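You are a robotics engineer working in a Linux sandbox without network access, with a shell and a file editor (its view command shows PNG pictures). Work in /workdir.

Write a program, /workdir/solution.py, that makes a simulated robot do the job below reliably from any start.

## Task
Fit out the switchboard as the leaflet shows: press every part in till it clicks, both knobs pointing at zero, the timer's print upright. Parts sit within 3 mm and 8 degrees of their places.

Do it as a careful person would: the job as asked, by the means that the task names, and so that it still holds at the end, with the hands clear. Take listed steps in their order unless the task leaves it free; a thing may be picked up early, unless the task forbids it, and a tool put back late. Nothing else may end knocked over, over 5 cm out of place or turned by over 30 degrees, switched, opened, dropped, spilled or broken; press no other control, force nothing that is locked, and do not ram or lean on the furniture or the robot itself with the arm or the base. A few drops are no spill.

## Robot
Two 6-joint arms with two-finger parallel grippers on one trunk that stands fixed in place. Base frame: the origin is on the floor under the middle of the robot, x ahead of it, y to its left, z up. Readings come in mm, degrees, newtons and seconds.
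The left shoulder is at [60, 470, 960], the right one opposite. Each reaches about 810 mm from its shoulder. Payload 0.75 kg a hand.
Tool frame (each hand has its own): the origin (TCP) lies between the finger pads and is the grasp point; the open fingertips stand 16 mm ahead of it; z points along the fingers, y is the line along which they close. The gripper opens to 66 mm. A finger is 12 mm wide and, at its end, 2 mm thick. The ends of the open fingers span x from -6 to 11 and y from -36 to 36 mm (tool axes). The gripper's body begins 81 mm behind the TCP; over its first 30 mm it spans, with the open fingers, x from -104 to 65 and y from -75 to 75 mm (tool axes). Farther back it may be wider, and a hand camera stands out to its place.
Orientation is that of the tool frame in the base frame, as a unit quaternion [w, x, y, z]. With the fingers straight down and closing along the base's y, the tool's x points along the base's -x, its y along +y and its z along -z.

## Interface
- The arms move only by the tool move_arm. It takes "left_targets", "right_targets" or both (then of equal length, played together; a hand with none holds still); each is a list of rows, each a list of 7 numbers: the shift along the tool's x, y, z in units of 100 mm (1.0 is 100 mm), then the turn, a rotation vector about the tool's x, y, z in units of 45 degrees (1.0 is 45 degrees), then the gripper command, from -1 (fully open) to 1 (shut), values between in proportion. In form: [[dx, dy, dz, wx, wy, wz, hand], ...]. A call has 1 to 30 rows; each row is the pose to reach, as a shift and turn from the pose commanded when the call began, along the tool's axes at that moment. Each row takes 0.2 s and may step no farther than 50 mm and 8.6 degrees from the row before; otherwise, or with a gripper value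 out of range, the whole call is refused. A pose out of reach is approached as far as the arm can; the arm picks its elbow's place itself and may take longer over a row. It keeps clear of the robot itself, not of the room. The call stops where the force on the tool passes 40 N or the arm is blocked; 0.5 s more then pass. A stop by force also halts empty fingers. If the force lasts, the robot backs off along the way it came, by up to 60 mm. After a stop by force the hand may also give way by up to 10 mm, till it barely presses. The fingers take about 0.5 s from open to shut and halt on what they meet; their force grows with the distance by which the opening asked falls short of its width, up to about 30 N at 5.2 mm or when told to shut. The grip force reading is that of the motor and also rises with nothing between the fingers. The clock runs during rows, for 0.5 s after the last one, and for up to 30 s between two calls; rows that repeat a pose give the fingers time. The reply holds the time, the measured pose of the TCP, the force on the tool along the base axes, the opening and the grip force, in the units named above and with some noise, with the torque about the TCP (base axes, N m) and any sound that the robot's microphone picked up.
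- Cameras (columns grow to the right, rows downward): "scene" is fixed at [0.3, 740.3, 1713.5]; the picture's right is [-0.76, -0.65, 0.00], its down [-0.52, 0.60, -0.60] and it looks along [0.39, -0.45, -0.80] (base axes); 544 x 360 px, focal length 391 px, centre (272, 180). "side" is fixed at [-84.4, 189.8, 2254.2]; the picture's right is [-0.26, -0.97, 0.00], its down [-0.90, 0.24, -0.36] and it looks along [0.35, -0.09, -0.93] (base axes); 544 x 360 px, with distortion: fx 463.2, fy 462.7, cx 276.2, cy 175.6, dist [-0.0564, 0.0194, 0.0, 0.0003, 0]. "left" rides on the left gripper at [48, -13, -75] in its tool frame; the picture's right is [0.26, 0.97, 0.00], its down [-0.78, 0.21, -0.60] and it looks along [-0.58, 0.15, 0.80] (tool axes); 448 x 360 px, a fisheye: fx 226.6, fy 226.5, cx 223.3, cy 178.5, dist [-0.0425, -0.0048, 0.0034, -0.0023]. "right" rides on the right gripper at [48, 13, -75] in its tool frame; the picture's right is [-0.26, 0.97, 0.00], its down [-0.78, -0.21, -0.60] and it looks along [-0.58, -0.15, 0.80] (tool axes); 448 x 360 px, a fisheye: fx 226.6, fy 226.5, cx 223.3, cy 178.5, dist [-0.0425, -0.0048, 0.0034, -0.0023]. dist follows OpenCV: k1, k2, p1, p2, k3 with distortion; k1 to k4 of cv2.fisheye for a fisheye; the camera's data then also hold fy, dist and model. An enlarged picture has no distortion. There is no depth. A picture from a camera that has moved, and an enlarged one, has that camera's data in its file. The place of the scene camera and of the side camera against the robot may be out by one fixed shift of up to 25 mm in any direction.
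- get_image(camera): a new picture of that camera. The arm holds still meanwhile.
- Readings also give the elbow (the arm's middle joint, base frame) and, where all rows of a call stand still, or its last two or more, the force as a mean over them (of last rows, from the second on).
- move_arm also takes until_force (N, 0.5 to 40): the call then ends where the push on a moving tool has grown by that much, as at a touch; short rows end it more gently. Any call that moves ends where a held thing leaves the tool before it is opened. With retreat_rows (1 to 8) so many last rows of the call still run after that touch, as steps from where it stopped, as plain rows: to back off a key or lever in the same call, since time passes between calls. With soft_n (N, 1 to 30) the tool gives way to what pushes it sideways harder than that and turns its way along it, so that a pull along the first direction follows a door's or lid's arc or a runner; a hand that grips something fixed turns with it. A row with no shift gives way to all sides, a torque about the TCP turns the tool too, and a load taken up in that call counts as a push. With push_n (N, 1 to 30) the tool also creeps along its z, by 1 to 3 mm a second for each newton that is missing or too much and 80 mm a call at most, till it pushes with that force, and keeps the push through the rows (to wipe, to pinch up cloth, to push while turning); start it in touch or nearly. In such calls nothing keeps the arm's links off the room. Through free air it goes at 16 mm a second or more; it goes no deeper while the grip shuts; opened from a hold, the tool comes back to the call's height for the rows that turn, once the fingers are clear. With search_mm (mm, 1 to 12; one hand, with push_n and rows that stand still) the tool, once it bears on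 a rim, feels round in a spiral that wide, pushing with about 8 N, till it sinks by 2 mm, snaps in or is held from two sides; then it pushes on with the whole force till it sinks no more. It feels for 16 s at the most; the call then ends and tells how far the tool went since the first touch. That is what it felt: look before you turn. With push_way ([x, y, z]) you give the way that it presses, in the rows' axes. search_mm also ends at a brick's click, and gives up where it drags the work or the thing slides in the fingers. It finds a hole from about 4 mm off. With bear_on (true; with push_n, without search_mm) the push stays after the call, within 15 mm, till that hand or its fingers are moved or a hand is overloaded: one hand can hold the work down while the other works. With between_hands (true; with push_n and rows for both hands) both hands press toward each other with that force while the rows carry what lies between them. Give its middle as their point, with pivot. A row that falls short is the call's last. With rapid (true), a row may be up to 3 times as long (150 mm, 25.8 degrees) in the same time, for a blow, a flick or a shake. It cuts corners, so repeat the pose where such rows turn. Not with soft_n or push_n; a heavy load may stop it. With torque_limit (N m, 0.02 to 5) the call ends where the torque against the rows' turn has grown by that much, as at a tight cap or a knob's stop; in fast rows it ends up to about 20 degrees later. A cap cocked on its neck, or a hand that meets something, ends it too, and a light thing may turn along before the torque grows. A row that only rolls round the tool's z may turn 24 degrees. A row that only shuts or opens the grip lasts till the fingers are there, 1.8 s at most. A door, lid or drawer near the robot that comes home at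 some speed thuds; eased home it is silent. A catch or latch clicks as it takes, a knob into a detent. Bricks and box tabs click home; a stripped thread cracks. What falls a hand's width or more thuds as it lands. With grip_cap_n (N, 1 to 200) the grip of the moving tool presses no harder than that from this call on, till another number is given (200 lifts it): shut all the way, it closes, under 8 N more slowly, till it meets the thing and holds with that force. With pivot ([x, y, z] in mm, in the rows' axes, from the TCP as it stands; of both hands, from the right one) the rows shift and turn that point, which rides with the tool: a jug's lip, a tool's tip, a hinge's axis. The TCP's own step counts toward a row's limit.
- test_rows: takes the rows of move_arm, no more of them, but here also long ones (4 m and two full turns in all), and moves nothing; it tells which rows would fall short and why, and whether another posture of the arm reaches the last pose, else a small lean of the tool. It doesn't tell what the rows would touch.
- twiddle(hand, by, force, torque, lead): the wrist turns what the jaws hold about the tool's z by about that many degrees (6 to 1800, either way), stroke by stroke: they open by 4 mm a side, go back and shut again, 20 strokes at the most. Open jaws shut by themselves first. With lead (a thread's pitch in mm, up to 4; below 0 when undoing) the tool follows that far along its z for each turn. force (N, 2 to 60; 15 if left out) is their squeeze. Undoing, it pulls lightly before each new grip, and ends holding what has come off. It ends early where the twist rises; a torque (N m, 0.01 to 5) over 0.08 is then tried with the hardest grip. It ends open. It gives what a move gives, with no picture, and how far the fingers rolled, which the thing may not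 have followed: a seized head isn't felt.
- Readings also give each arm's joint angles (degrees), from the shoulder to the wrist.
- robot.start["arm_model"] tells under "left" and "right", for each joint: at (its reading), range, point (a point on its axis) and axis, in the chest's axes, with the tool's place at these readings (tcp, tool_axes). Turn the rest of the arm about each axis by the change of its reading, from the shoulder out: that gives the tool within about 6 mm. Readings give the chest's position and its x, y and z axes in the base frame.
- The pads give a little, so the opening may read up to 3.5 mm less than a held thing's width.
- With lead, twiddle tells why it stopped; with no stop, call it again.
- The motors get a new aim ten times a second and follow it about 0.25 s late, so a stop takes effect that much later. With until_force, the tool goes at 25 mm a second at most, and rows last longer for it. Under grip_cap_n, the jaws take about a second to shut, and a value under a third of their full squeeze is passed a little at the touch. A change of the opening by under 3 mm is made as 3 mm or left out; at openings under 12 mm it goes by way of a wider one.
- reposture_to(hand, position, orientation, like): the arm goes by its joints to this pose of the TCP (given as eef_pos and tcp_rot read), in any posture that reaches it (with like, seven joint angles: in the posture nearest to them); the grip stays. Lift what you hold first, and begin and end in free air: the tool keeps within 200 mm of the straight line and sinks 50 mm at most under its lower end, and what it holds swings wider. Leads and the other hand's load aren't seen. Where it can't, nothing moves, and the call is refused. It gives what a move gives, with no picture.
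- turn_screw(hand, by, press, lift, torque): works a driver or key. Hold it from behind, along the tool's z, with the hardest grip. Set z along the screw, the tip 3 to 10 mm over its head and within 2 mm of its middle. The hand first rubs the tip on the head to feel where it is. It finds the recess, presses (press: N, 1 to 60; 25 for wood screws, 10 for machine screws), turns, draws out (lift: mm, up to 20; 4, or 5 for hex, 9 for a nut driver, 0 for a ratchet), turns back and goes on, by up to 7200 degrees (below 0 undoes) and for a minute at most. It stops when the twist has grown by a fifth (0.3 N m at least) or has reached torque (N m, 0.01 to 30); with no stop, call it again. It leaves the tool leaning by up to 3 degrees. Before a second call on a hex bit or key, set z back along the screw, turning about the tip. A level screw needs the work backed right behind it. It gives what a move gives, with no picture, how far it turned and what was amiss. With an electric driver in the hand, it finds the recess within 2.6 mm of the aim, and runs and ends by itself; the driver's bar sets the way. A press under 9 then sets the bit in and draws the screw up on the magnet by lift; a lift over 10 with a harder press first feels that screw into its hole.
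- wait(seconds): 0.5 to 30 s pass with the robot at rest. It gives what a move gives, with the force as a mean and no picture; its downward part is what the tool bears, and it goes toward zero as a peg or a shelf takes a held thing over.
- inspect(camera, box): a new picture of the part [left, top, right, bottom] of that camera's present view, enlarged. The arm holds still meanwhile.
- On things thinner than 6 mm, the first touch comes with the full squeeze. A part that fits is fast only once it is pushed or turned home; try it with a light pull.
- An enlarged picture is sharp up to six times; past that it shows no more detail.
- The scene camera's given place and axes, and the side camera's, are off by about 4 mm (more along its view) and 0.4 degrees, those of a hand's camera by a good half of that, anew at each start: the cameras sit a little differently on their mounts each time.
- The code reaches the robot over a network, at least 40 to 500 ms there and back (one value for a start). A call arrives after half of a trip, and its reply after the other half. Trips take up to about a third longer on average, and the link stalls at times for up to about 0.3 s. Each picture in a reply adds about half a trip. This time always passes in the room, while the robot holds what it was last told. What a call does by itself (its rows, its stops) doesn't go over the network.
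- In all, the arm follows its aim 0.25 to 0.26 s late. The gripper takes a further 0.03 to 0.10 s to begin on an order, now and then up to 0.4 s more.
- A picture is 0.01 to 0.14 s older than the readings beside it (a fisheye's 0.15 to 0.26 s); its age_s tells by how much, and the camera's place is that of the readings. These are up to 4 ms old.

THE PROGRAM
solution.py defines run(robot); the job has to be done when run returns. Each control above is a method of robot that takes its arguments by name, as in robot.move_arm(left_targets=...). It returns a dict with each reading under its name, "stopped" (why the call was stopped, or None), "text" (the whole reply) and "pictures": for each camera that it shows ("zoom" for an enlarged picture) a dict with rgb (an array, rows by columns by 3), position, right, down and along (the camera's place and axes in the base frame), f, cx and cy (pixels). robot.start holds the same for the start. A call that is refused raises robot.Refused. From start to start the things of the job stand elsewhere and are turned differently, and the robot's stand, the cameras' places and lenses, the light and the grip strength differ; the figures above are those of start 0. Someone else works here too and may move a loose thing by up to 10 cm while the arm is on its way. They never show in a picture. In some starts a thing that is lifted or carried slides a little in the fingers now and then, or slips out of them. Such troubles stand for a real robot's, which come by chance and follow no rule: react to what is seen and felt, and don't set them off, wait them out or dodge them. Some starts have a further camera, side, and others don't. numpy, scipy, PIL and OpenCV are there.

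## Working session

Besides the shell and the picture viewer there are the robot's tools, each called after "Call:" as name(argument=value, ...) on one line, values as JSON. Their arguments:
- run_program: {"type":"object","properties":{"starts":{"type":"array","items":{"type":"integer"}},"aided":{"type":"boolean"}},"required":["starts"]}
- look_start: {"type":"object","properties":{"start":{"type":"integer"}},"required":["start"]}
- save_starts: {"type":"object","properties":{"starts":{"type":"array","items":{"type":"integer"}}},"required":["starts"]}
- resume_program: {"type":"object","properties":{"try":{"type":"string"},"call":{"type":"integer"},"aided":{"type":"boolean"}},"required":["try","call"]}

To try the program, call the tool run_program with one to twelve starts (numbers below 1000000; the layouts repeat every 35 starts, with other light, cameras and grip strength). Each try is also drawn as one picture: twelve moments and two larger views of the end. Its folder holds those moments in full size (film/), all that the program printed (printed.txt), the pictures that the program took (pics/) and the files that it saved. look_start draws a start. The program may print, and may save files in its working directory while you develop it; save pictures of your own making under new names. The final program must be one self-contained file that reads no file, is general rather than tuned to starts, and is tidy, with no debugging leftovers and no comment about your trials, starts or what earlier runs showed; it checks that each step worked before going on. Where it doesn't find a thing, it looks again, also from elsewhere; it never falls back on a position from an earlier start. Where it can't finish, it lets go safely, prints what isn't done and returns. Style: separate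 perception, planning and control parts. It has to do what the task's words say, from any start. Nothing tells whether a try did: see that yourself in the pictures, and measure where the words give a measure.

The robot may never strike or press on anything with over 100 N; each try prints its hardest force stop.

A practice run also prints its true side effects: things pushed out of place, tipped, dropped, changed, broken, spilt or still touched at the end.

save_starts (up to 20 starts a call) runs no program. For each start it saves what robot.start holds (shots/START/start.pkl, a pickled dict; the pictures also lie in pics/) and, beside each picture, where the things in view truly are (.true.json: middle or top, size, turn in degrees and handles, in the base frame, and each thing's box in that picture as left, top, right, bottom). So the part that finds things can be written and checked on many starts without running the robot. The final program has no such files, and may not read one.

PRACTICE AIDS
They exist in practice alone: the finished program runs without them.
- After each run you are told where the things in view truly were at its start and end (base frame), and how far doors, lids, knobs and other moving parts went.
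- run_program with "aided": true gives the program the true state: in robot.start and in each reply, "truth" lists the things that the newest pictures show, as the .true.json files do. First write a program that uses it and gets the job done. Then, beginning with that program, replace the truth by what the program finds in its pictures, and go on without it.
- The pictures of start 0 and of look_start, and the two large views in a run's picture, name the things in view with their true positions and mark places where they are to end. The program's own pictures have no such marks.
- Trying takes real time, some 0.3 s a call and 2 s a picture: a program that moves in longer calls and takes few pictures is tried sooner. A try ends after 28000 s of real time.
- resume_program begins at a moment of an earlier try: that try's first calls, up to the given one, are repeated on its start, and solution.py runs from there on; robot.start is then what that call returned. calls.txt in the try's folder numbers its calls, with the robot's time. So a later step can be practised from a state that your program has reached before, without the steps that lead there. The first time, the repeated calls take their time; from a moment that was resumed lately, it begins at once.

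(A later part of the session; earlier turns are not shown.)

```bash
cd /workdir; wc -l src/*.py; cat src/a_geom.py src/b_shape.py src/c_view.py
```

```text
   67 src/a_geom.py
  122 src/b_shape.py
  131 src/c_view.py
  197 src/d_models.py
  271 src/e_find.py
  156 src/f_kin.py
  376 src/g_plan.py
  164 src/h_arm.py
  286 src/i_skills.py
  107 src/j_job.py
 1877 total
import functools
import itertools

import cv2
import numpy as np
from scipy.spatial import ConvexHull
from scipy.spatial.transform import Rotation


# ======================================================================================
# Geometry.  Lengths are mm, angles degrees, poses 4x4 matrices.
# ======================================================================================

def unit(v):
    return v / np.maximum(np.linalg.norm(v, axis=-1, keepdims=True), 1e-9)


def pose(at=(0, 0, 0), axes=np.eye(3)):
    T = np.eye(4)
    T[:3, :3], T[:3, 3] = axes, at
    return T


def shift(x, y, z):
    return pose((x, y, z))


def turn(axis, degrees):
    """The turn about an axis, for one angle or many."""
    i, j = {"x": (1, 2), "y": (2, 0), "z": (0, 1)}[axis]
    c, s = np.cos(np.radians(degrees)), np.sin(np.radians(degrees))
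    T = np.zeros(np.shape(degrees) + (4, 4)) + np.eye(4)
    T[..., i, i], T[..., i, j], T[..., j, i], T[..., j, j] = c, -s, s, c
    return T


def inverse(T):
    return pose(-T[:3, :3].T @ T[:3, 3], T[:3, :3].T)


def apply(T, points):
    return np.asarray(points, float) @ T[:3, :3].T + T[:3, 3]


def step_pose(step):
    """The pose for a shift and a rotation vector, given as six numbers."""
    return pose(step[:3], cv2.Rodrigues(np.radians(np.asarray(step[3:], float)))[0])


def pose_step(T):
    return np.r_[T[:3, 3], Rotation.from_matrix(T[:3, :3]).as_rotvec(degrees=True)]


def gap(A, B):
    """Distance and angle between two poses."""
    step = pose_step(inverse(A) @ B)
    return np.linalg.norm(step[:3]), np.linalg.norm(step[3:])


def heading(v):
    return np.degrees(np.arctan2(v[1], v[0]))


def wrap(degrees, period=360.0):
    return (degrees + period / 2) % period - period / 2


class Shape:
    """A rigid thing made of rounded boxes, upright cylinders and dark marks on top faces.

    boxes: (middle, size, rounding); cylinders: (x, y, radius, bottom, top, rounding);
    patches: (middle, size, sign) and discs: (middle, radius, sign) are flat, and darker (sign 1)
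    or lighter (sign -1) than what is round them.
    """

    def __init__(self, boxes=(), cylinders=(), patches=(), discs=(), spacing=2.0):
        self.boxes = [(np.array(c, float), np.array(s, float) / 2, r) for c, s, r in boxes]
        self.cylinders = list(cylinders)
        self.spacing = spacing
        ridges = [e for box in self.boxes for e in self._box_ridges(*box)]
        ridges += [e for cylinder in self.cylinders for e in self._rims(*cylinder)]
        self.ridges = [np.concatenate(column) for column in zip(*ridges)]
        marks = [e for patch in patches for e in self._patch_edges(*patch)]
        marks += [self._disc_edge(*disc) for disc in discs]
        self.marks = [np.concatenate(column) for column in zip(*marks)]
        self.solids = [middle + half * list(itertools.product((-1, 1), repeat=3)) for middle, half, _ in self.boxes]
        self.solids += [np.concatenate([(x, y, z) + (radius - less) * self._round(radius) for z, less in
                                        ((bottom, 0), (top - 0.6 * r, 0), (top, 0.6 * r))])
                        for x, y, radius, bottom, top, r in self.cylinders]
        self.corners = np.concatenate(self.solids or [np.zeros((0, 3))])

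    def _along(self, half):
        n = int(np.clip(np.sqrt(half * 8) / self.spacing * 2, 2, 60))
        return ((np.arange(n) + 0.5) / n * 2 - 1)[:, None] * half

    def _round(self, radius):
        n = int(np.clip(np.sqrt(radius) * 16 / self.spacing, 8, 60))
        angle = (np.arange(n) + 0.5) / n * 2 * np.pi
        return np.c_[np.cos(angle), np.sin(angle), 0 * angle]

    def _box_ridges(self, middle, half, r):
        axes = np.eye(3)
        for k, si, sj in itertools.product(range(3), (-1, 1), (-1, 1)):
            i, j = (k + 1) % 3, (k + 2) % 3
            core = middle + si * (half[i] - r) * axes[i] + sj * (half[j] - r) * axes[j]
            core = core + self._along(half[k] - r) * axes[k]
            ones = np.ones((len(core), 1))
            yield core, ones * si * axes[i], ones * sj * axes[j], ones * r

    def _rims(self, x, y, radius, bottom, top, r):
        out = self._round(radius)
        ones = np.ones((len(out), 1))
        for z, way, rounding in ((top, 1, r), (bottom, -1, 0.0)):
            core = np.array([x, y, z - way * rounding]) + out * (radius - rounding)
            yield core, out, ones * [0, 0, way], ones * rounding

    def _patch_edges(self, middle, size, sign):
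        axes = np.eye(3)
        for i, way in itertools.product(range(2), (-1, 1)):
            at = middle + way * size[i] / 2 * axes[i] + self._along(size[1 - i] / 2) * axes[1 - i]
            yield at, np.ones((len(at), 1)) * way * sign * axes[i]

    def _disc_edge(self, middle, radius, sign):
        out = self._round(radius)
        return middle + out * radius, out * sign

    def outline(self, eye):
        """Edge points as seen from eye: (points, tangents, outward directions, kind, seen).

        Kind 0 is a silhouette, 1 a crease between two faces, 2 a mark that is lighter outward.
        """
        parts = []
        if self.ridges:
            core, a, b, r = self.ridges
            ray = eye - core
            da, db = (ray * a).sum(1, keepdims=True), (ray * b).sum(1, keepdims=True)
            crease = (da > 0) & (db > 0)
            out = unit(np.where(crease, a + b, a * np.abs(db) + b * np.abs(da)))
            grazing = np.minimum(da, db) < 0.08 * np.linalg.norm(ray, axis=1, keepdims=True)
            sharp = ~crease | ((r < 1.1) & ~grazing)
            seen = ((da > 0) | (db > 0)) & sharp
            parts.append((core + r * out, np.cross(a, b), out, crease[:, 0] * 1, seen[:, 0]))
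        for x, y, radius, bottom, top, r in self.cylinders:
            z = self._along((top - r - bottom) / 2) + (top - r + bottom) / 2
            flat = (eye - [x, y, 0]) * [1, 1, 0]
            cos = min(radius / max(np.linalg.norm(flat), 1e-6), 1.0)
            for way in (-1, 1):
                out = unit(flat) * cos + way * np.sqrt(1 - cos ** 2) * np.cross([0, 0, 1], unit(flat))
                ones = np.ones((len(z), 1))
                parts.append((np.array([x, y, 0]) + radius * out + z * [0, 0, 1], ones * [0, 0, 1],
                              ones * out, np.zeros(len(z), int),
                              np.full(len(z), cos < 1 and top - r - bottom > 4)))
        if self.marks:
            at, out = self.marks
            parts.append((at, np.cross([0, 0, 1], out), out, np.full(len(at), 2),
                          unit(eye - at)[:, 2] > 0.25))
        return [np.concatenate(column) for column in zip(*parts)]

    def hides(self, eye, points, grow=0.0):
        """Which of the points this shape covers, seen from eye."""
        ray = points - eye
        ray = np.where(np.abs(ray) < 1e-9, 1e-9, ray)
        covered = np.zeros(len(points), bool)
        for middle, half, r in self.boxes:
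            half = half + grow - 0.3 * r
            a, b = (middle - half - eye) / ray, (middle + half - eye) / ray
            near, far = np.minimum(a, b).max(1), np.maximum(a, b).min(1)
            covered |= (near < far) & (near < 1) & (far > 0)
        for x, y, radius, bottom, top, r in self.cylinders:
            flat, off = ray[:, :2], eye[:2] - [x, y]
            aa, bb = (flat ** 2).sum(1), flat @ off
            root = bb ** 2 - aa * (off @ off - (radius + grow - 0.3 * r) ** 2)
            width = np.sqrt(np.maximum(root, 0))
            a, b = (bottom - grow - eye[2]) / ray[:, 2], (top + grow - 0.3 * r - eye[2]) / ray[:, 2]
            near = np.maximum((-bb - width) / aa, np.minimum(a, b))
            far = np.minimum((-bb + width) / aa, np.maximum(a, b))
            covered |= (root > 0) & (near < far) & (near < 1) & (far > 0)
        return covered

    def distance(self, points):
        """Distance of each point from the shape, below zero inside it."""
        def outside(d):
            return np.linalg.norm(np.maximum(d, 0), axis=-1) + np.minimum(d.max(-1), 0)

        distances = [outside(np.abs(points - middle) - half + r) - r for middle, half, r in self.boxes]
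        for x, y, radius, bottom, top, r in self.cylinders:
            out, z = np.hypot(points[..., 0] - x, points[..., 1] - y) - radius, points[..., 2]
            distances.append(np.maximum(outside(np.stack([out + r, z - top + r], -1)) - r, bottom - z))
        return np.min(distances, axis=0)
class View:
    """One picture with its lens and its camera's pose."""

    def __init__(self, picture):
        self.rgb = np.asarray(picture["rgb"])
        self.model, self.dist = picture.get("model"), picture.get("dist")
        self.focal = np.array([picture["f"], picture.get("fy", picture["f"])], float)
        self.centre = np.array([picture["cx"], picture["cy"]], float) - 0.5
        axes = np.array([picture["right"], picture["down"], picture["along"]], float).T
        self.pose = pose(picture["position"], Rotation.from_matrix(axes).as_matrix())
        self.tone = cv2.GaussianBlur(self.rgb.astype(np.float32) / 255, (0, 0), 0.7)

    def pixels(self, points):
        """Pixels of points that are given in the camera's axes."""
        if self.model == "fisheye":
            r = np.maximum(np.hypot(points[:, 0], points[:, 1]), 1e-9)
            angle = np.minimum(np.arctan2(r, points[:, 2]), 1.4)
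            bent = angle * (1 + sum(k * angle ** (2 * i + 2) for i, k in enumerate(self.dist)))
            flat = points[:, :2] * (bent / r)[:, None]
        else:
            flat = points[:, :2] / np.maximum(points[:, 2:], 1e-3)
            if self.dist is not None:
                k1, k2, p1, p2, k3 = self.dist
                x, y = flat.T
                r2 = np.minimum(x * x + y * y, 2.0)
                flat = flat * (1 + r2 * (k1 + r2 * (k2 + r2 * k3)))[:, None] + np.c_[
                    2 * p1 * x * y + p2 * (r2 + 2 * x * x), p1 * (r2 + 2 * y * y) + 2 * p2 * x * y]
        return flat * self.focal + self.centre

    def shows(self, points, border=3):
        """Which points (camera's axes) fall inside the picture."""
        uv = self.pixels(points)
        size = np.array(self.rgb.shape[1::-1])
        inside = ((uv > border) & (uv < size - 1 - border)).all(1) & (points[:, 2] > 10)
        if self.model == "fisheye":
            inside &= np.linalg.norm(uv - self.centre, axis=1) < 0.495 * size[0] - border
        return inside

    def sample(self, image, uv):
        uv = uv.astype(np.float32)
        return cv2.remap(image, uv[..., 0], uv[..., 1], cv2.INTER_LINEAR, borderMode=cv2.BORDER_REPLICATE)


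class EdgeMatch:
    """The edges of a picture that lie near a shape's outline, for one guess of its pose."""

    def __init__(self, view, shape, seen_at, reach, covered=None):
        eye = inverse(seen_at)[:3, 3]
        points, tangents, outward, kind, seen = shape.outline(eye)
        self.index = np.flatnonzero(seen & view.shows(apply(seen_at, points)))
        self.index = self.index[~shape.hides(eye, points[self.index], grow=-0.15)]
        if covered is not None and len(self.index):
            self.index = self.index[~covered(apply(seen_at, points[self.index]))]
        points, tangents, outward, kind = (a[self.index] for a in (points, tangents, outward, kind))
        self.points, self.kind, self.view, self.seen_at = points, kind, view, seen_at
        self.count = len(points)
        if not self.count:
            return
        self.uv = self._pixels(points)
        along = unit(self._pixels(points + 0.1 * tangents) - self.uv)
        self.normal = along[:, ::-1] * [1, -1]
        outward = self._pixels(points + 0.1 * outward) - self.uv
        self.normal *= np.where((outward * self.normal).sum(1) < 0, -1, 1)[:, None]
        self._find_edges(along, int(np.ceil(reach)) + 1)
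        self.slope = np.stack([((self._pixels(apply(step_pose(0.01 * e), points)) - self.uv)
                                * self.normal).sum(1) / 0.01 for e in np.eye(6)], 1)

    def _pixels(self, points):
        return self.view.pixels(apply(self.seen_at, points))

    def _find_edges(self, along, reach):
        steps = np.arange(-reach - 0.5, reach + 1)
        line = self.uv[:, None] + steps[None, :, None] * self.normal[:, None]
        profile = sum(self.view.sample(self.view.tone, line + s * along[:, None]) for s in (-1.5, 0, 1.5)) / 3
        change = np.diff(profile, axis=1) / np.sqrt(4 * profile.mean((1, 2), keepdims=True) + 0.1)
        grey = change.mean(2)
        hue = np.linalg.norm(change - grey[..., None], axis=2)
        response = np.where(self.kind[:, None] == 2, np.maximum(grey, 0), np.hypot(grey, 1.5 * hue))
        before, middle, after = response[:, :-2], response[:, 1:-1], response[:, 2:]
        peak = (middle > before) & (middle >= after)
        strength = np.where(peak, middle ** 2 / (middle ** 2 + 0.015 ** 2), 0)
        offset = np.arange(1 - reach, reach) + np.clip(
            0.5 * (before - after) / np.minimum(before - 2 * middle + after, -1e-9), -0.5, 0.5)
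        best = np.argsort(-np.where(peak, middle, 0), axis=1)[:, :4]
        self.offset = np.take_along_axis(offset, best, 1)
        self.strength = np.take_along_axis(strength, best, 1)

    def pull(self, step, sigma):
        """Each point's offset to its edge and its weight, once the shape has moved by step."""
        miss = self.offset - (self.slope @ step)[:, None]
        weight = self.strength * np.exp(-0.5 * (miss / sigma) ** 2)
        total = weight.sum(1)
        offset = (weight * self.offset).sum(1) / np.maximum(total, 1e-12)
        return offset, total / (total + 0.15) * np.where(self.kind == 1, 0.4, 1.0)

    def support(self, sigma=1.0):
        """The share of the outline that lies on an edge."""
        if not self.count:
            return 0.0
        near = (self.strength * np.exp(-0.5 * (self.offset / sigma) ** 2)).max(1)
        return np.average(near, weights=np.where(self.kind == 1, 0.3, 1.0))


def fit_shape(sights, shape, guess, slack, reaches=(10, 5, 3, 2)):
    """Lay a shape's outline on the edges in some pictures.

    sights: (view, camera's pose, covered) each; slack: how far the guess may be off, along and about
    the shape's own axes.  Gives the pose, the share of outline found and the pose's spread.
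    """
    T, prior = guess, np.diag(1 / np.asarray(slack, float) ** 2)
    normal = prior
    for reach in reaches:
        matches = [EdgeMatch(view, shape, inverse(camera) @ T, reach, covered)
                   for view, camera, covered in sights]
        matches = [m for m in matches if m.count]
        moved, step = pose_step(inverse(guess) @ T), np.zeros(6)
        for sigma in np.geomspace(reach / 2, max(reach / 5, 0.7), 6):
            normal, rhs = prior.copy(), -prior @ moved
            for m in matches:
                offset, weight = m.pull(step, sigma)
                weighted = m.slope.T * weight / (2 * sigma) ** 2
                normal += weighted @ m.slope
                rhs += weighted @ offset
            step = np.linalg.solve(normal, rhs)
        T = T @ step_pose(step)
    matches = [EdgeMatch(view, shape, inverse(camera) @ T, 3, covered) for view, camera, covered in sights]
    count = sum(m.count for m in matches)
    support = sum(m.support() * m.count for m in matches) / count if count > 12 else 0.0
    return T, support, np.linalg.inv(normal)
```

```bash
cd /workdir; cat src/d_models.py
```

```text
# ======================================================================================
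# The things of the job.  The board's frame lies in the middle of its face, x away from
# the robot.  A part's frame lies where it bears on its seat, with the board's axes.
# ======================================================================================

TABLE_HEIGHT = 740.0
TABLE = ((-195, 430), (-455, 455))      # the table top round the board, which is bolted to it
DECK = ((-200, 200), (-900, 900), (0, 845))     # the robot's own, with some room to spare
BOARD_SIZE = (220, 340, 40)
SOCKET_HEIGHT = 13.7
# y, length, width, distance of the slots from the middle, slot's size
SOCKETS = ((135, 66, 30, 18, (3.9, 17.2)), (75, 66, 30, 18, (3.9, 17.2)), (15, 52, 26, 13, (3.9, 13.2)),
           (-40, 38, 28, 9, (3.5, 18)), (-90, 38, 28, 9, (3.5, 18)))
SOCKET_ROW, POST_ROW = 55, -50
LAMPS, SHAFTS, RING = (135, 87, 39), (-12, -68), (-45, -125)


def board_shape():
    length, width, height = BOARD_SIZE
    boxes = [((0, 0, -height / 2 - 0.3), (length, width, height), 3)]
    patches = [((0, 0, 0), (length - 12, width - 12), -1)]
    cylinders, dots = [(*RING, 20.9, 0, SOCKET_HEIGHT, 0.5)], []
    for y, length, width, apart, slot in SOCKETS:
        boxes.append(((SOCKET_ROW, y, SOCKET_HEIGHT / 2), (length, width, SOCKET_HEIGHT), 0.3))
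        patches += [((SOCKET_ROW + side * apart, y, SOCKET_HEIGHT), slot, 1) for side in (-1, 1)]
    for y in LAMPS:
        cylinders += [(POST_ROW, y, 13, 0, 2.8, 1.2), (POST_ROW, y, 8, 2.8, 14, 3)]
    for y in SHAFTS:
        cylinders += [(POST_ROW, y, 6.9, 0, 2.7, 1.2), (POST_ROW, y, 2.9, 2.7, 14, 1.5)]
        dots += [((POST_ROW + 19.05 * np.cos(a), y + 19.05 * np.sin(a), 0), 1.0, 1)
                 for a in np.radians(np.arange(45, 360, 45))]
    return Shape(boxes, cylinders, patches, dots, spacing=2.5)


BOARD = board_shape()
BOARD_BLOCK = Shape([((0, 0, -BOARD_SIZE[2] / 2), BOARD_SIZE, 0.1)])


LEAFLET_SIZE, LEAFLET_LEAN = (420, 297), 27.0
# The leaflet's frame lies in the middle of its bottom edge, z up its face
LEAFLET = Shape([((0, 0, LEAFLET_SIZE[1] / 2), (2, *LEAFLET_SIZE), 0.1)])


def leaflet_solids(leaflet, wider=0.0):
    """The leaflet and the prop behind it, in strips."""
    width, height = LEAFLET_SIZE
    top = apply(leaflet, [0, 0, height])
    strips = [apply(leaflet, [(0, side * (width / 2 + wider), z) for side in (-1, 1) for z in (low, low + 11)])
              for low in range(0, height, 11)]
    return strips + [np.r_[strips[-1], strips[-1] + 2 * (top - leaflet[:3, 3]) * [1, 1, 0]]]


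UPRIGHT, UPSIDE_DOWN = np.eye(4), turn("x", 180)
ON_FLANK = [turn("x", -90), turn("x", 90)]
TIPPED = [turn("x", -100.6), turn("x", 100.6)]      # a fuse on its flank, its top sunk to the table
ON_END = [turn("z", 90) @ turn("y", 90), turn("z", 90) @ turn("y", -90)]


class Kind:
    """A sort of part.

    tint: its colour against the table's (see Tints); body: which of its solids have that colour;
    plug: how far it travels from the mouth of its seat till it is home; period: the turn about its
    axis after which it looks the same, 0 for any; holds: where the fingers may take it, each as a
    pose with y along their closing, and the width there; stances: how it may be put down.
    """

    def __init__(self, name, shape, tint, body, plug, period, holds, stances):
        self.name, self.shape, self.tint, self.body = name, shape, tint, body
        self.plug, self.period = plug, period
        self.holds, self.stances = holds, stances
        self.round = not shape.boxes
        self.bottom, self.top = shape.corners[:, 2].min(), shape.corners[:, 2].max()
        self.middle = np.array([0, 0, (self.bottom + self.top) / 2])
        self.radius = np.linalg.norm(shape.corners - self.middle, axis=1).max()
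        self.girth = np.median(np.ptp(np.concatenate([shape.solids[i] for i in body]), axis=0))


def across(height, direction, width):
    return shift(0, 0, height) @ turn("z", direction - 90), width


def endwise(x, bottom, top):
    return shift(x, 0, (bottom + top) / 2) @ turn("x", 90), top - bottom


def all_round(height, width, top):
    return [across(height, direction, width) for direction in range(0, 180, 15)] + [endwise(0, 0, top)]


def bladed(name, tint, coloured, base, body, blade, apart, holds, stances):
    """A part with a base, a body on it and two blades under it; base and body end in their rounding."""
    boxes = [((0, 0, base[2] / 2), base[:3], base[3]), ((0, 0, base[2] + body[2] / 2), body[:3], body[3])]
    boxes += [((side * apart, 0, -blade[2] / 2), blade, 0.1) for side in (-1, 1)]
    top = base[2] + body[2]
    holds = holds + [endwise(0, 0, top)] + [endwise(side * apart, -blade[2], top) for side in (-1, 1)]
    return Kind(name, Shape(boxes, spacing=1.5), tint, coloured, blade[2], 180, holds, stances)


def lens(colour, tint):
    shape = Shape(cylinders=[(0, 0, 11.5, 0, 19.2, 6.6)], spacing=1.5)
    return Kind(colour + " lens", shape, tint, (0,), 12, 0, all_round(10.5, 23, 19.2), [UPRIGHT])


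PORCELAIN_FUSE = bladed("porcelain fuse", (0.21, 0.1, 0.72), (0, 1), (58, 24, 12, 3), (46, 18, 16, 3), (2.5, 16, 12), 18,
                        [across(9.5, 0, 58), across(10, 90, 24), across(22, 90, 18)], [UPRIGHT] + TIPPED)
SMALL_FUSE = bladed("small fuse", (0.63, -0.11, -0.5), (0, 1), (44, 20, 12, 3), (32, 14, 16, 3), (2.5, 12, 12), 13,
                    [across(9.5, 0, 44), across(10, 90, 20), across(22, 90, 14)], [UPRIGHT] + TIPPED)
RELAY = bladed("relay", (0.66, -0.69, 0.08), (1,), (30, 23, 4.3, 0.6), (29, 22, 31.7, 2), (2, 17, 8), 9,
               [across(height, *way) for height in (15, 25) for way in ((0, 29), (90, 22))],
               [UPRIGHT] + ON_FLANK + ON_END)
TIMER_CASE, TIMER_PLUG = ((0, 0, 22.5), (45, 44.5, 45), 2.7), (0, 0, 11.6, -10.5, 0, 0.1)
TIMER = Kind("timer", Shape([TIMER_CASE], [TIMER_PLUG], spacing=1.5), (0.15, 0.15, 0.35), (0,), 10.5, 360,
             [across(22, 0, 45), across(22, 90, 45), endwise(0, -10.5, 45)], [UPRIGHT] + ON_FLANK + ON_END)
CUBE = Shape([TIMER_CASE])
CUBE_TURNS = [pose(TIMER_CASE[0], axes) @ inverse(pose(TIMER_CASE[0]))
              for axes in Rotation.create_group("O").as_matrix()]
PLUG_AND_DIAL = Shape(cylinders=[TIMER_PLUG], discs=[((4.2, 0, 45.2), 12.7, 1)], spacing=1.0)
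RED_LENS = lens("red", (1.3, -0.06, -0.3))
YELLOW_LENS = lens("yellow", (0.4, -1.3, 0.05))
GREEN_LENS = lens("green", (-0.73, -0.54, -0.3))
POINTER = [((6.05, 0, 19.9), (10, 2.4), -1)]
POINTER_SHAPE = Shape(patches=POINTER, spacing=0.7)
KNOB = Kind("knob", Shape(cylinders=[(0, 0, 13.4, 0, 12, 1.2), (0, 0, 12.55, 1, 19.5, 0.2)],
                          patches=POINTER, spacing=1.5), (0.17, 0.11, -0.75), (0, 1), 11, 360,
            all_round(11, 27.5, 19.5), [UPRIGHT])

# What the leaflet asks for, in its order: each seat's kind of part and its pose on the board
SEATS = [(kind, shift(SOCKET_ROW, socket[0], SOCKET_HEIGHT))
         for kind, socket in zip((PORCELAIN_FUSE, PORCELAIN_FUSE, SMALL_FUSE, RELAY, RELAY), SOCKETS)]
SEATS += [(TIMER, shift(*RING, SOCKET_HEIGHT))]
SEATS += [(kind, shift(POST_ROW, y, 3)) for kind, y in zip((RED_LENS, YELLOW_LENS, GREEN_LENS), LAMPS)]
SEATS += [(KNOB, shift(POST_ROW, y, 3)) for y in SHAFTS]
KINDS = list(dict.fromkeys(kind for kind, _ in SEATS))


def resting(kind, x, y, attitude):
    """The pose of a part that rests in some attitude with its middle over (x, y)."""
    return grounded(kind, shift(x, y, 0) @ attitude @ pose(-kind.middle))


def grounded(kind, T):
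    """A part's pose, raised or lowered till the part rests on the table."""
    return shift(0, 0, TABLE_HEIGHT - apply(T, kind.shape.corners)[:, 2].min()) @ T


class Part:
    """One part: its pose, the seat that it is in, and whether its print has still to be seen."""

    def __init__(self, kind, at, doubtful=False):
        self.kind, self.at, self.doubtful = kind, at, doubtful
        self.seat = None

    @property
    def middle(self):
        return apply(self.at, self.kind.middle)

    def solids(self):
        return [apply(self.at, solid) for solid in self.kind.shape.solids]


class Bench:
    """What is known of the things on the table."""

    def __init__(self, calibration):
        self.calibration, self.leaflet, self.parts = calibration, None, []

    @property
    def board(self):
        return self.calibration.board()

    def fixtures(self):
        """The robot's deck, the board, the wall, and the leaflet or all the room that it might take."""
        board = self.board
        wall = list(itertools.product((TABLE[0][1] - 10, 900), (-900, 900), (0, 900)))
        if self.leaflet is None:
            leaflet = leaflet_solids(board @ shift(130, 0, -BOARD_SIZE[2]) @ turn("y", LEAFLET_LEAN), 140)
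        else:
            leaflet = leaflet_solids(self.leaflet)
        deck = np.array(list(itertools.product(*DECK)), float)
        return [apply(board, solid) for solid in BOARD.solids + [wall]] + leaflet + [deck]

    def hides(self, eye, points, grow=0.0):
        """Which of the points lie behind the board or the leaflet, seen from eye."""
        screens = [(BOARD_BLOCK, self.board)] + [(LEAFLET, self.leaflet)] * (self.leaflet is not None)
        return np.any([shape.hides(apply(inverse(T), eye), apply(inverse(T), points), grow) for shape, T in screens], 0)

    def solids(self, without=None):
        return self.fixtures() + [solid for part in self.parts if part is not without for solid in part.solids()]

    def distance(self, points, without=None):
        """How far each point is from the table and from what stands on it."""
        things = [(BOARD, self.board)] + [(LEAFLET, self.leaflet)] * (self.leaflet is not None)
        things += [(part.kind.shape, part.at) for part in self.parts if part is not without
                   and np.linalg.norm(points - part.middle, axis=-1).min() < 60]
        return np.min([shape.distance(apply(inverse(T), points)) for shape, T in things]
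                      + [points[..., 2] - TABLE_HEIGHT + 3], axis=0)
```

```bash
cd /workdir; cat src/e_find.py
```

```text
def plan_view(view, camera, frame, half, scale, covered=None):
    """The picture laid on the xy plane of a frame (rows along x, columns along y), and where it is valid."""
    x, y = np.meshgrid(*(np.arange(-h, h + 1e-6, scale) for h in half), indexing="ij")
    points = apply(inverse(camera) @ frame, np.c_[x.ravel(), y.ravel(), 0 * x.ravel()])
    valid = view.shows(points)
    if covered is not None:
        valid[valid] = ~covered(points[valid])
    return view.sample(view.tone, view.pixels(points).reshape(*x.shape, 2)), valid.reshape(x.shape)


def board_pattern(scale):
    """How light the board and the table round it look from above."""
    x, y = np.meshgrid(*(np.arange(-h, h + 1e-6, scale) for h in (130, 190)), indexing="ij")
    pattern = np.full(x.shape, 0.4, np.float32)
    pattern[(abs(x) < BOARD_SIZE[0] / 2 + 3) & (abs(y) < BOARD_SIZE[1] / 2 + 3)] = 0.2
    pattern[(abs(x) < BOARD_SIZE[0] / 2 - 6) & (abs(y) < BOARD_SIZE[1] / 2 - 6)] = 0.8
    for middle, length, width, _, _ in SOCKETS[3:]:
        pattern[(abs(x - SOCKET_ROW) < length / 2) & (abs(y - middle) < width / 2)] = -0.4
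    pattern[np.hypot(x - RING[0], y - RING[1]) < 21] = -0.4
    return cv2.GaussianBlur(pattern, (0, 0), 1.0)


def search_board(view, camera, covered, lean):
    """The board's pose, with no guess of it; the camera may lean by some degrees more than it is said to."""
    scale, half = 5.0, (350, 450)
    pattern, found = board_pattern(scale), []
    leans = (-lean, 0, lean) if lean else (0,)
    for about_x, about_y, yaw in itertools.product(leans, leans, range(-30, 31, 6)):
        eye = pose(camera[:3, 3])
        frame = (eye @ turn("x", about_x) @ turn("y", about_y) @ inverse(eye)
                 @ shift(480, 0, TABLE_HEIGHT + BOARD_SIZE[2]) @ turn("z", yaw))
        colour, valid = plan_view(view, camera, frame, half, scale, covered)
        valid = valid.astype(np.float32)
        light = colour.mean(2) * valid

        def total(image, weight):
            return cv2.matchTemplate(image, weight, cv2.TM_CCORR)

        ones = np.ones_like(pattern)
        count = np.maximum(total(valid, ones), 1)
        a, b = total(light, ones), total(valid, pattern)
        spread = (total(light ** 2, ones) - a * a / count) * (total(valid, pattern ** 2) - b * b / count)
        score = (total(light, pattern) - a * b / count) / np.sqrt(np.maximum(spread, 1.0))
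        score *= np.minimum(count / pattern.size / 0.7, 1)
        _, best, _, (column, row) = cv2.minMaxLoc(score)
        at = (np.array([row, column]) + (np.array(pattern.shape) - 1) / 2) * scale - half
        found.append((best, frame @ shift(*at, 0)))
    found.sort(key=lambda f: -f[0])
    slack = (20, 20, 20, lean + 0.5, lean + 0.5, 6)
    fits = [fit_shape([(view, camera, covered)], BOARD, guess, slack, (10, 7, 5, 3, 2)) for _, guess in found[:5]]
    return max(fits, key=lambda fit: fit[1])




class Tints:
    """A picture laid on a plane, in colours that are relative to the bare table's.

    tint has three channels, all logarithms: red over green, blue over green, and lightness.
    valid marks the points that have nothing but the table, or what lies on it, behind them.
    """

    def __init__(self, sight, bench, frame, half, scale):
        view, camera, covered = sight
        self.frame, self.half, self.scale, self.eye = frame, np.array(half), scale, camera[:3, 3]
        colour, self.valid = plan_view(view, camera, frame, half, scale, covered)
        ground = self.behind(np.argwhere(self.valid), TABLE_HEIGHT + 8)
        x, y, _ = apply(inverse(bench.board), ground).T
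        on_table = (x > TABLE[0][0] - 8) & (x < TABLE[0][1]) & (y > TABLE[1][0] - 8) & (y < TABLE[1][1] + 8)
        self.valid[self.valid] = on_table & ~bench.hides(self.eye, ground, grow=5)
        log = np.log(colour + 0.12 * colour.mean(2, keepdims=True) + 0.01)
        tint = np.dstack([log[..., 0] - log[..., 1], log[..., 2] - log[..., 1], log.mean(2)])
        greenish = self.valid & (tint[..., 0] + tint[..., 1] < -0.28)
        bare = np.median(tint[greenish], axis=0) if greenish.any() else np.zeros(3)
        weight = (greenish & (np.linalg.norm((tint - bare)[..., :2], axis=2) < 0.12)).astype(np.float32)

        def spread(image):
            return cv2.blur(cv2.blur(image, (int(70 / scale),) * 2), (int(70 / scale),) * 2)

        self.tint = tint - (spread(tint * weight[..., None]) + 0.01 * bare) / (spread(weight)[..., None] + 0.01)

    def behind(self, cells, height):
        """The points at some height that show in these cells (row, column)."""
        ray = apply(self.frame, np.c_[cells * self.scale - self.half, np.zeros(len(cells))]) - self.eye
        return self.eye + ray * ((height - self.eye[2]) / np.minimum(ray[:, 2:], -1e-3))

    def cells(self, points):
        eye, points = apply(inverse(self.frame), self.eye), apply(inverse(self.frame), points)
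        return ((eye + (points - eye) * eye[2] / (eye[2] - points[:, 2:]))[:, :2] + self.half) / self.scale

    def unlike(self, tint):
        """How far each point is from a colour, in light or in shade."""
        hue, strength = np.array(tint[:2]), np.linalg.norm(tint[:2])
        fade = np.clip(self.tint[..., :2] @ hue / max(strength ** 2, 1e-6), 0.75, 1.25)
        off = np.linalg.norm(self.tint[..., :2] - fade[..., None] * hue, axis=2) / (0.055 + 0.1 * strength)
        darker = tint[2] - self.tint[..., 2]
        return np.hypot(off, np.maximum(darker / 0.4, -darker / 0.2))

    def shows(self, kind):
        """From 0 to 1: whether each point has the colour of that kind of part and not the table's."""
        own = self.unlike(kind.tint)
        return np.clip(3.5 - own, 0, 1) * np.clip(0.5 + self.unlike((0, 0, 0)) - own, 0, 1) * self.valid


def whole_table(sight, bench):
    return Tints(sight, bench, bench.board @ shift(110, 0, 10 - BOARD_SIZE[2]), (320, 470), 2.5)


def find_leaflet(sights, bench):
    """The leaflet's pose and the share of its outline that is seen."""
    frame, half = bench.board @ shift(200, 0, -BOARD_SIZE[2]), (130, 450)
    pictures = [Tints(sight, bench, frame, half, 2.5) for sight in sights]
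    white = sum(np.clip(p.tint[..., 2] - 0.3, -0.3, 0.3) * p.valid for p in pictures).astype(np.float32)
    x, y = np.meshgrid(np.arange(-50, 51, 2.5), np.arange(-250, 251, 2.5), indexing="ij")
    guesses = []
    for yaw in range(-9, 10, 3):
        behind = x + y * np.tan(np.radians(yaw))
        pattern = np.where((behind > 0) & (abs(y) < LEAFLET_SIZE[0] / 2), 1, -1) * (abs(behind) < 25)
        _, score, _, (column, row) = cv2.minMaxLoc(cv2.matchTemplate(white, pattern.astype(np.float32), cv2.TM_CCORR))
        foot = np.array([row, column]) * 2.5 + (50, 250) - half
        guesses.append((score, frame @ shift(*foot, 0) @ turn("z", yaw) @ turn("y", LEAFLET_LEAN)))
    fits = [fit_shape(sights, LEAFLET, guess, (6, 15, 3, 0.7, 0.5, 2), (10, 7, 4, 3))
            for _, guess in sorted(guesses, key=lambda guess: -guess[0])[:3]]
    return max(fits, key=lambda fit: fit[1])[:2]


def spot_parts(tints, kinds):
    """(strength, kind, point) for each blot of a kind's colour and about its size, the best first."""
    spots = []
    for kind in kinds:
        size = int(round(kind.girth / tints.scale))
        shows = tints.shows(kind).astype(np.float32)
        wide = (3 * size,) * 2
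        around = cv2.blur(shows, wide) / (cv2.blur(tints.valid.astype(np.float32), wide) + 0.01)
        strength = cv2.GaussianBlur(shows, (0, 0), size / 4) - 1.5 * around
        peaks = (strength > 0.25) & (strength == cv2.dilate(strength, np.ones((size + 1, size + 1))))
        spots += [(value, kind, point) for value, point
                  in zip(strength[peaks], tints.behind(np.argwhere(peaks), TABLE_HEIGHT + kind.girth / 2))]
    return sorted(spots, key=lambda spot: -spot[0])


class Closeup:
    """The evidence for one kind of part in a picture, round a point."""

    def __init__(self, sight, bench, kind, point):
        self.sight, self.kind, self.point = sight, kind, point
        toward = unit(sight[1][:3, 3] - point)
        right = unit(np.cross(sight[1][:3, 1], toward))
        frame = pose(point, np.array([right, np.cross(toward, right), toward]).T)
        self.reach = int(kind.radius * 1.25) + 2
        self.tints = tints = Tints(sight, bench, frame, (self.reach + 25,) * 2, 1.0)
        self.own = tints.shows(kind)
        self.bare = np.clip(3 - tints.unlike((0, 0, -0.1)), 0, 1) * tints.valid * (1 - self.own)
        self.other = tints.valid - self.own - self.bare
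        self.for_body = (self.own - self.bare - 0.3 * self.other).astype(np.float32)
        self.for_trim = (self.other - 0.5 * self.bare - 0.5 * self.own).astype(np.float32)

    def silhouette(self, T, size, corner=0):
        """Masks of the part's coloured body and of its other pieces."""
        image = np.zeros((size, size), np.uint8)
        solids = [(i, apply(T, solid)) for i, solid in enumerate(self.kind.shape.solids)]
        for i, solid in sorted(solids, key=lambda s: -np.linalg.norm(s[1].mean(0) - self.tints.eye)):
            cells = np.round((self.tints.cells(solid) - corner) * 16).astype(np.int32)
            cv2.fillConvexPoly(image, cv2.convexHull(cells[:, ::-1].copy()), 1 if i in self.kind.body else 2, shift=4)
        return (image == 1).astype(np.float32), (image == 2).astype(np.float32)

    def guesses(self, attitudes):
        """Resting poses in these attitudes, each slid to where its silhouette fits best, the best first."""
        found = []
        for attitude in attitudes:
            T = resting(self.kind, 0, 0, attitude)
            height = apply(T, self.kind.middle)[2]
            start = self.tints.behind(self.tints.half[None], height)[0]
            body, trim = self.silhouette(shift(*start[:2], 0) @ T, 2 * self.reach + 1, 25)
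            score = (cv2.matchTemplate(self.for_body, body, cv2.TM_CCORR)
                     + cv2.matchTemplate(self.for_trim, trim, cv2.TM_CCORR))
            _, best, _, (column, row) = cv2.minMaxLoc(score)
            middle = self.tints.behind(np.array([[row, column]]) + self.reach, height)[0]
            found.append((best, shift(*middle[:2], 0) @ T))
        return [T for _, T in sorted(found, key=lambda f: -f[0])]

    def overlap(self, T):
        """How well the silhouette and the colours in the picture agree, from 0 to 1."""
        body, trim = self.silhouette(T, len(self.own))
        inside = body + trim
        agreed = (body * (self.own + 0.6 * self.other) + trim * (self.other + 0.3 * (self.bare + self.own))).sum()
        spilt = ((cv2.dilate(inside, np.ones((21, 21))) - inside) * (self.own + self.other)).sum()
        return agreed / (max((inside * self.tints.valid).sum(), 0.6 * inside.sum()) + spilt)

    def fit(self, guess):
        """The part's pose near a guess, and how well it fits, from 0 to 1."""
        level, pixel = abs(guess[2, :3]), self.sight[0].focal[0] / np.linalg.norm(self.point - self.tints.eye)
        slack = np.r_[4 - 2 * level, 0.7 + 6 * level]
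        T = fit_shape([self.sight], self.kind.shape, guess, slack, (3 * pixel, 1.5 * pixel, 4))[0]
        T, support = fit_marked(self.sight, self.kind, T, slack)
        return T, np.sqrt(support * self.overlap(T))

    def locate(self):
        """The same with no guess: the part may rest in any way."""
        fits = [(T, quality * likely) for attitudes, likely in attitudes_of(self.kind)
                for T, quality in map(self.fit, self.guesses(attitudes)[:1 + len(attitudes) // 10])]
        return max(fits, key=lambda fit: fit[1])


@functools.lru_cache(None)
def attitudes_of(kind):
    """The ways in which a part of that kind can rest, by stance, each with a weight for how likely it is."""
    period = 10 if kind.round else 90 if kind is TIMER else 180
    stances = [(UPRIGHT, period, 1.0 if kind.round else 0.95), (UPSIDE_DOWN, period, 0.9),
               (ON_FLANK[0], 360, 0.9 if kind.round else 1.0)]
    stances += [(ON_END[0], 360, 0.95)] * (kind is RELAY) + [(TIPPED[0], 360, 0.98)] * kind.name.endswith("fuse")
    return [([turn("z", yaw) @ stance for yaw in range(0, span, 10)], likely) for stance, span, likely in stances]


def read_pointer(sight, T):
    """The turn about its axis that brings a knob's pose in line with its pointer; None if that isn't seen."""
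    view, camera, covered = sight
    if unit(apply(inverse(T), camera[:3, 3]) - (0, 0, KNOB.top))[2] < 0.2:
        return None
    line, contrasts = np.array([(x, 0, 19.9) for x in range(3, 11)]), {}
    for angle in range(0, 360, 3):
        ends = [apply(inverse(camera) @ T @ turn("z", angle + half), line) for half in (0, 180)]
        light, dark = (view.sample(view.tone, view.pixels(end)[None]).mean() + 0.01 for end in ends)
        contrasts[angle] = np.log(light / dark) * all((view.shows(end) & ~covered(end)).mean() > 0.7 for end in ends)
    return max(contrasts, key=contrasts.get) if max(contrasts.values()) > 0.6 else None


def read_timer(sight, T):
    """The turn of the timer's cube that explains its plug and dial best, the evidence for that turn,
    and its lead over the next best.  The pose is left as it is unless the picture is against it."""
    view, camera, covered = covered_by(sight, CUBE, T, -0.3)
    scores = []
    for cube_turn in CUBE_TURNS:
        match, score = EdgeMatch(view, PLUG_AND_DIAL, inverse(camera) @ T @ cube_turn, 5, covered), 0.0
        if match.count:
            near = (match.strength ** 2 * np.exp(-0.125 * match.offset ** 2)).max(1)
            score = (near - 0.4) @ np.where(match.kind == 1, 0.3, 1.0)
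        scores.append(score)
    best = np.argmax(np.array(scores) + [8 * np.allclose(cube_turn, UPRIGHT) for cube_turn in CUBE_TURNS])
    return CUBE_TURNS[best], scores[best], scores[best] - np.delete(scores, best).max()


def fit_marked(sight, kind, T, slack):
    """The last step in fitting a part, which heeds its marks: the pose, and the share of outline found."""
    mend, trust = UPRIGHT, 1.0
    angle = read_pointer(sight, T) if kind is KNOB else None
    if angle is not None:
        guess = T @ turn("z", angle)
        pointer = fit_shape([sight], POINTER_SHAPE, guess, (1.5, 1.5, 0.1, 0.1, 0.1, 12), (8, 5, 3, 3))[0]
        mend, slack = turn("z", angle + pose_step(inverse(guess) @ pointer)[5]), np.r_[slack[:5], 0.05]
    if kind is TIMER:
        mend, evidence, _ = read_timer(sight, T)
        trust = np.interp(evidence, (-5, 3), (0.4, 1))
    T, support, _ = fit_shape([sight], kind.shape, T @ mend, (slack.reshape(2, 3) @ abs(mend[:3, :3])).ravel(), (4, 3))
    return T, support * trust


def fit_held(sight, kind, guess, closing):
    """The pose of a part in the fingers, which close along that axis of the part, and its share of outline found."""
    slack = np.r_[3 - 1.5 * abs(closing), 1.2 + 4 * abs(closing)]
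    starts = [pose(kind.middle) @ step_pose(np.r_[0, 0, 0, angle * closing]) @ pose(-kind.middle) for angle in (0, -8, 8)]
    starts += [shift(0, 0, z) for z in (-3, 3)]
    fits = [fit_shape([sight], kind.shape, guess @ start, slack, (20, 12, 8, 5, 3)) for start in starts]
    return fit_marked(sight, kind, max(fits, key=lambda fit: fit[1] - 0.004 * sum(gap(fit[0], guess)))[0], slack)


def covered_by(sight, shape, T, grow=2.0):
    """The sight, less what a shape in that pose hides."""
    view, camera, covered = sight
    into = inverse(T) @ camera
    return view, camera, lambda points: covered(points) | shape.hides(into[:3, 3], apply(into, points), grow)
```

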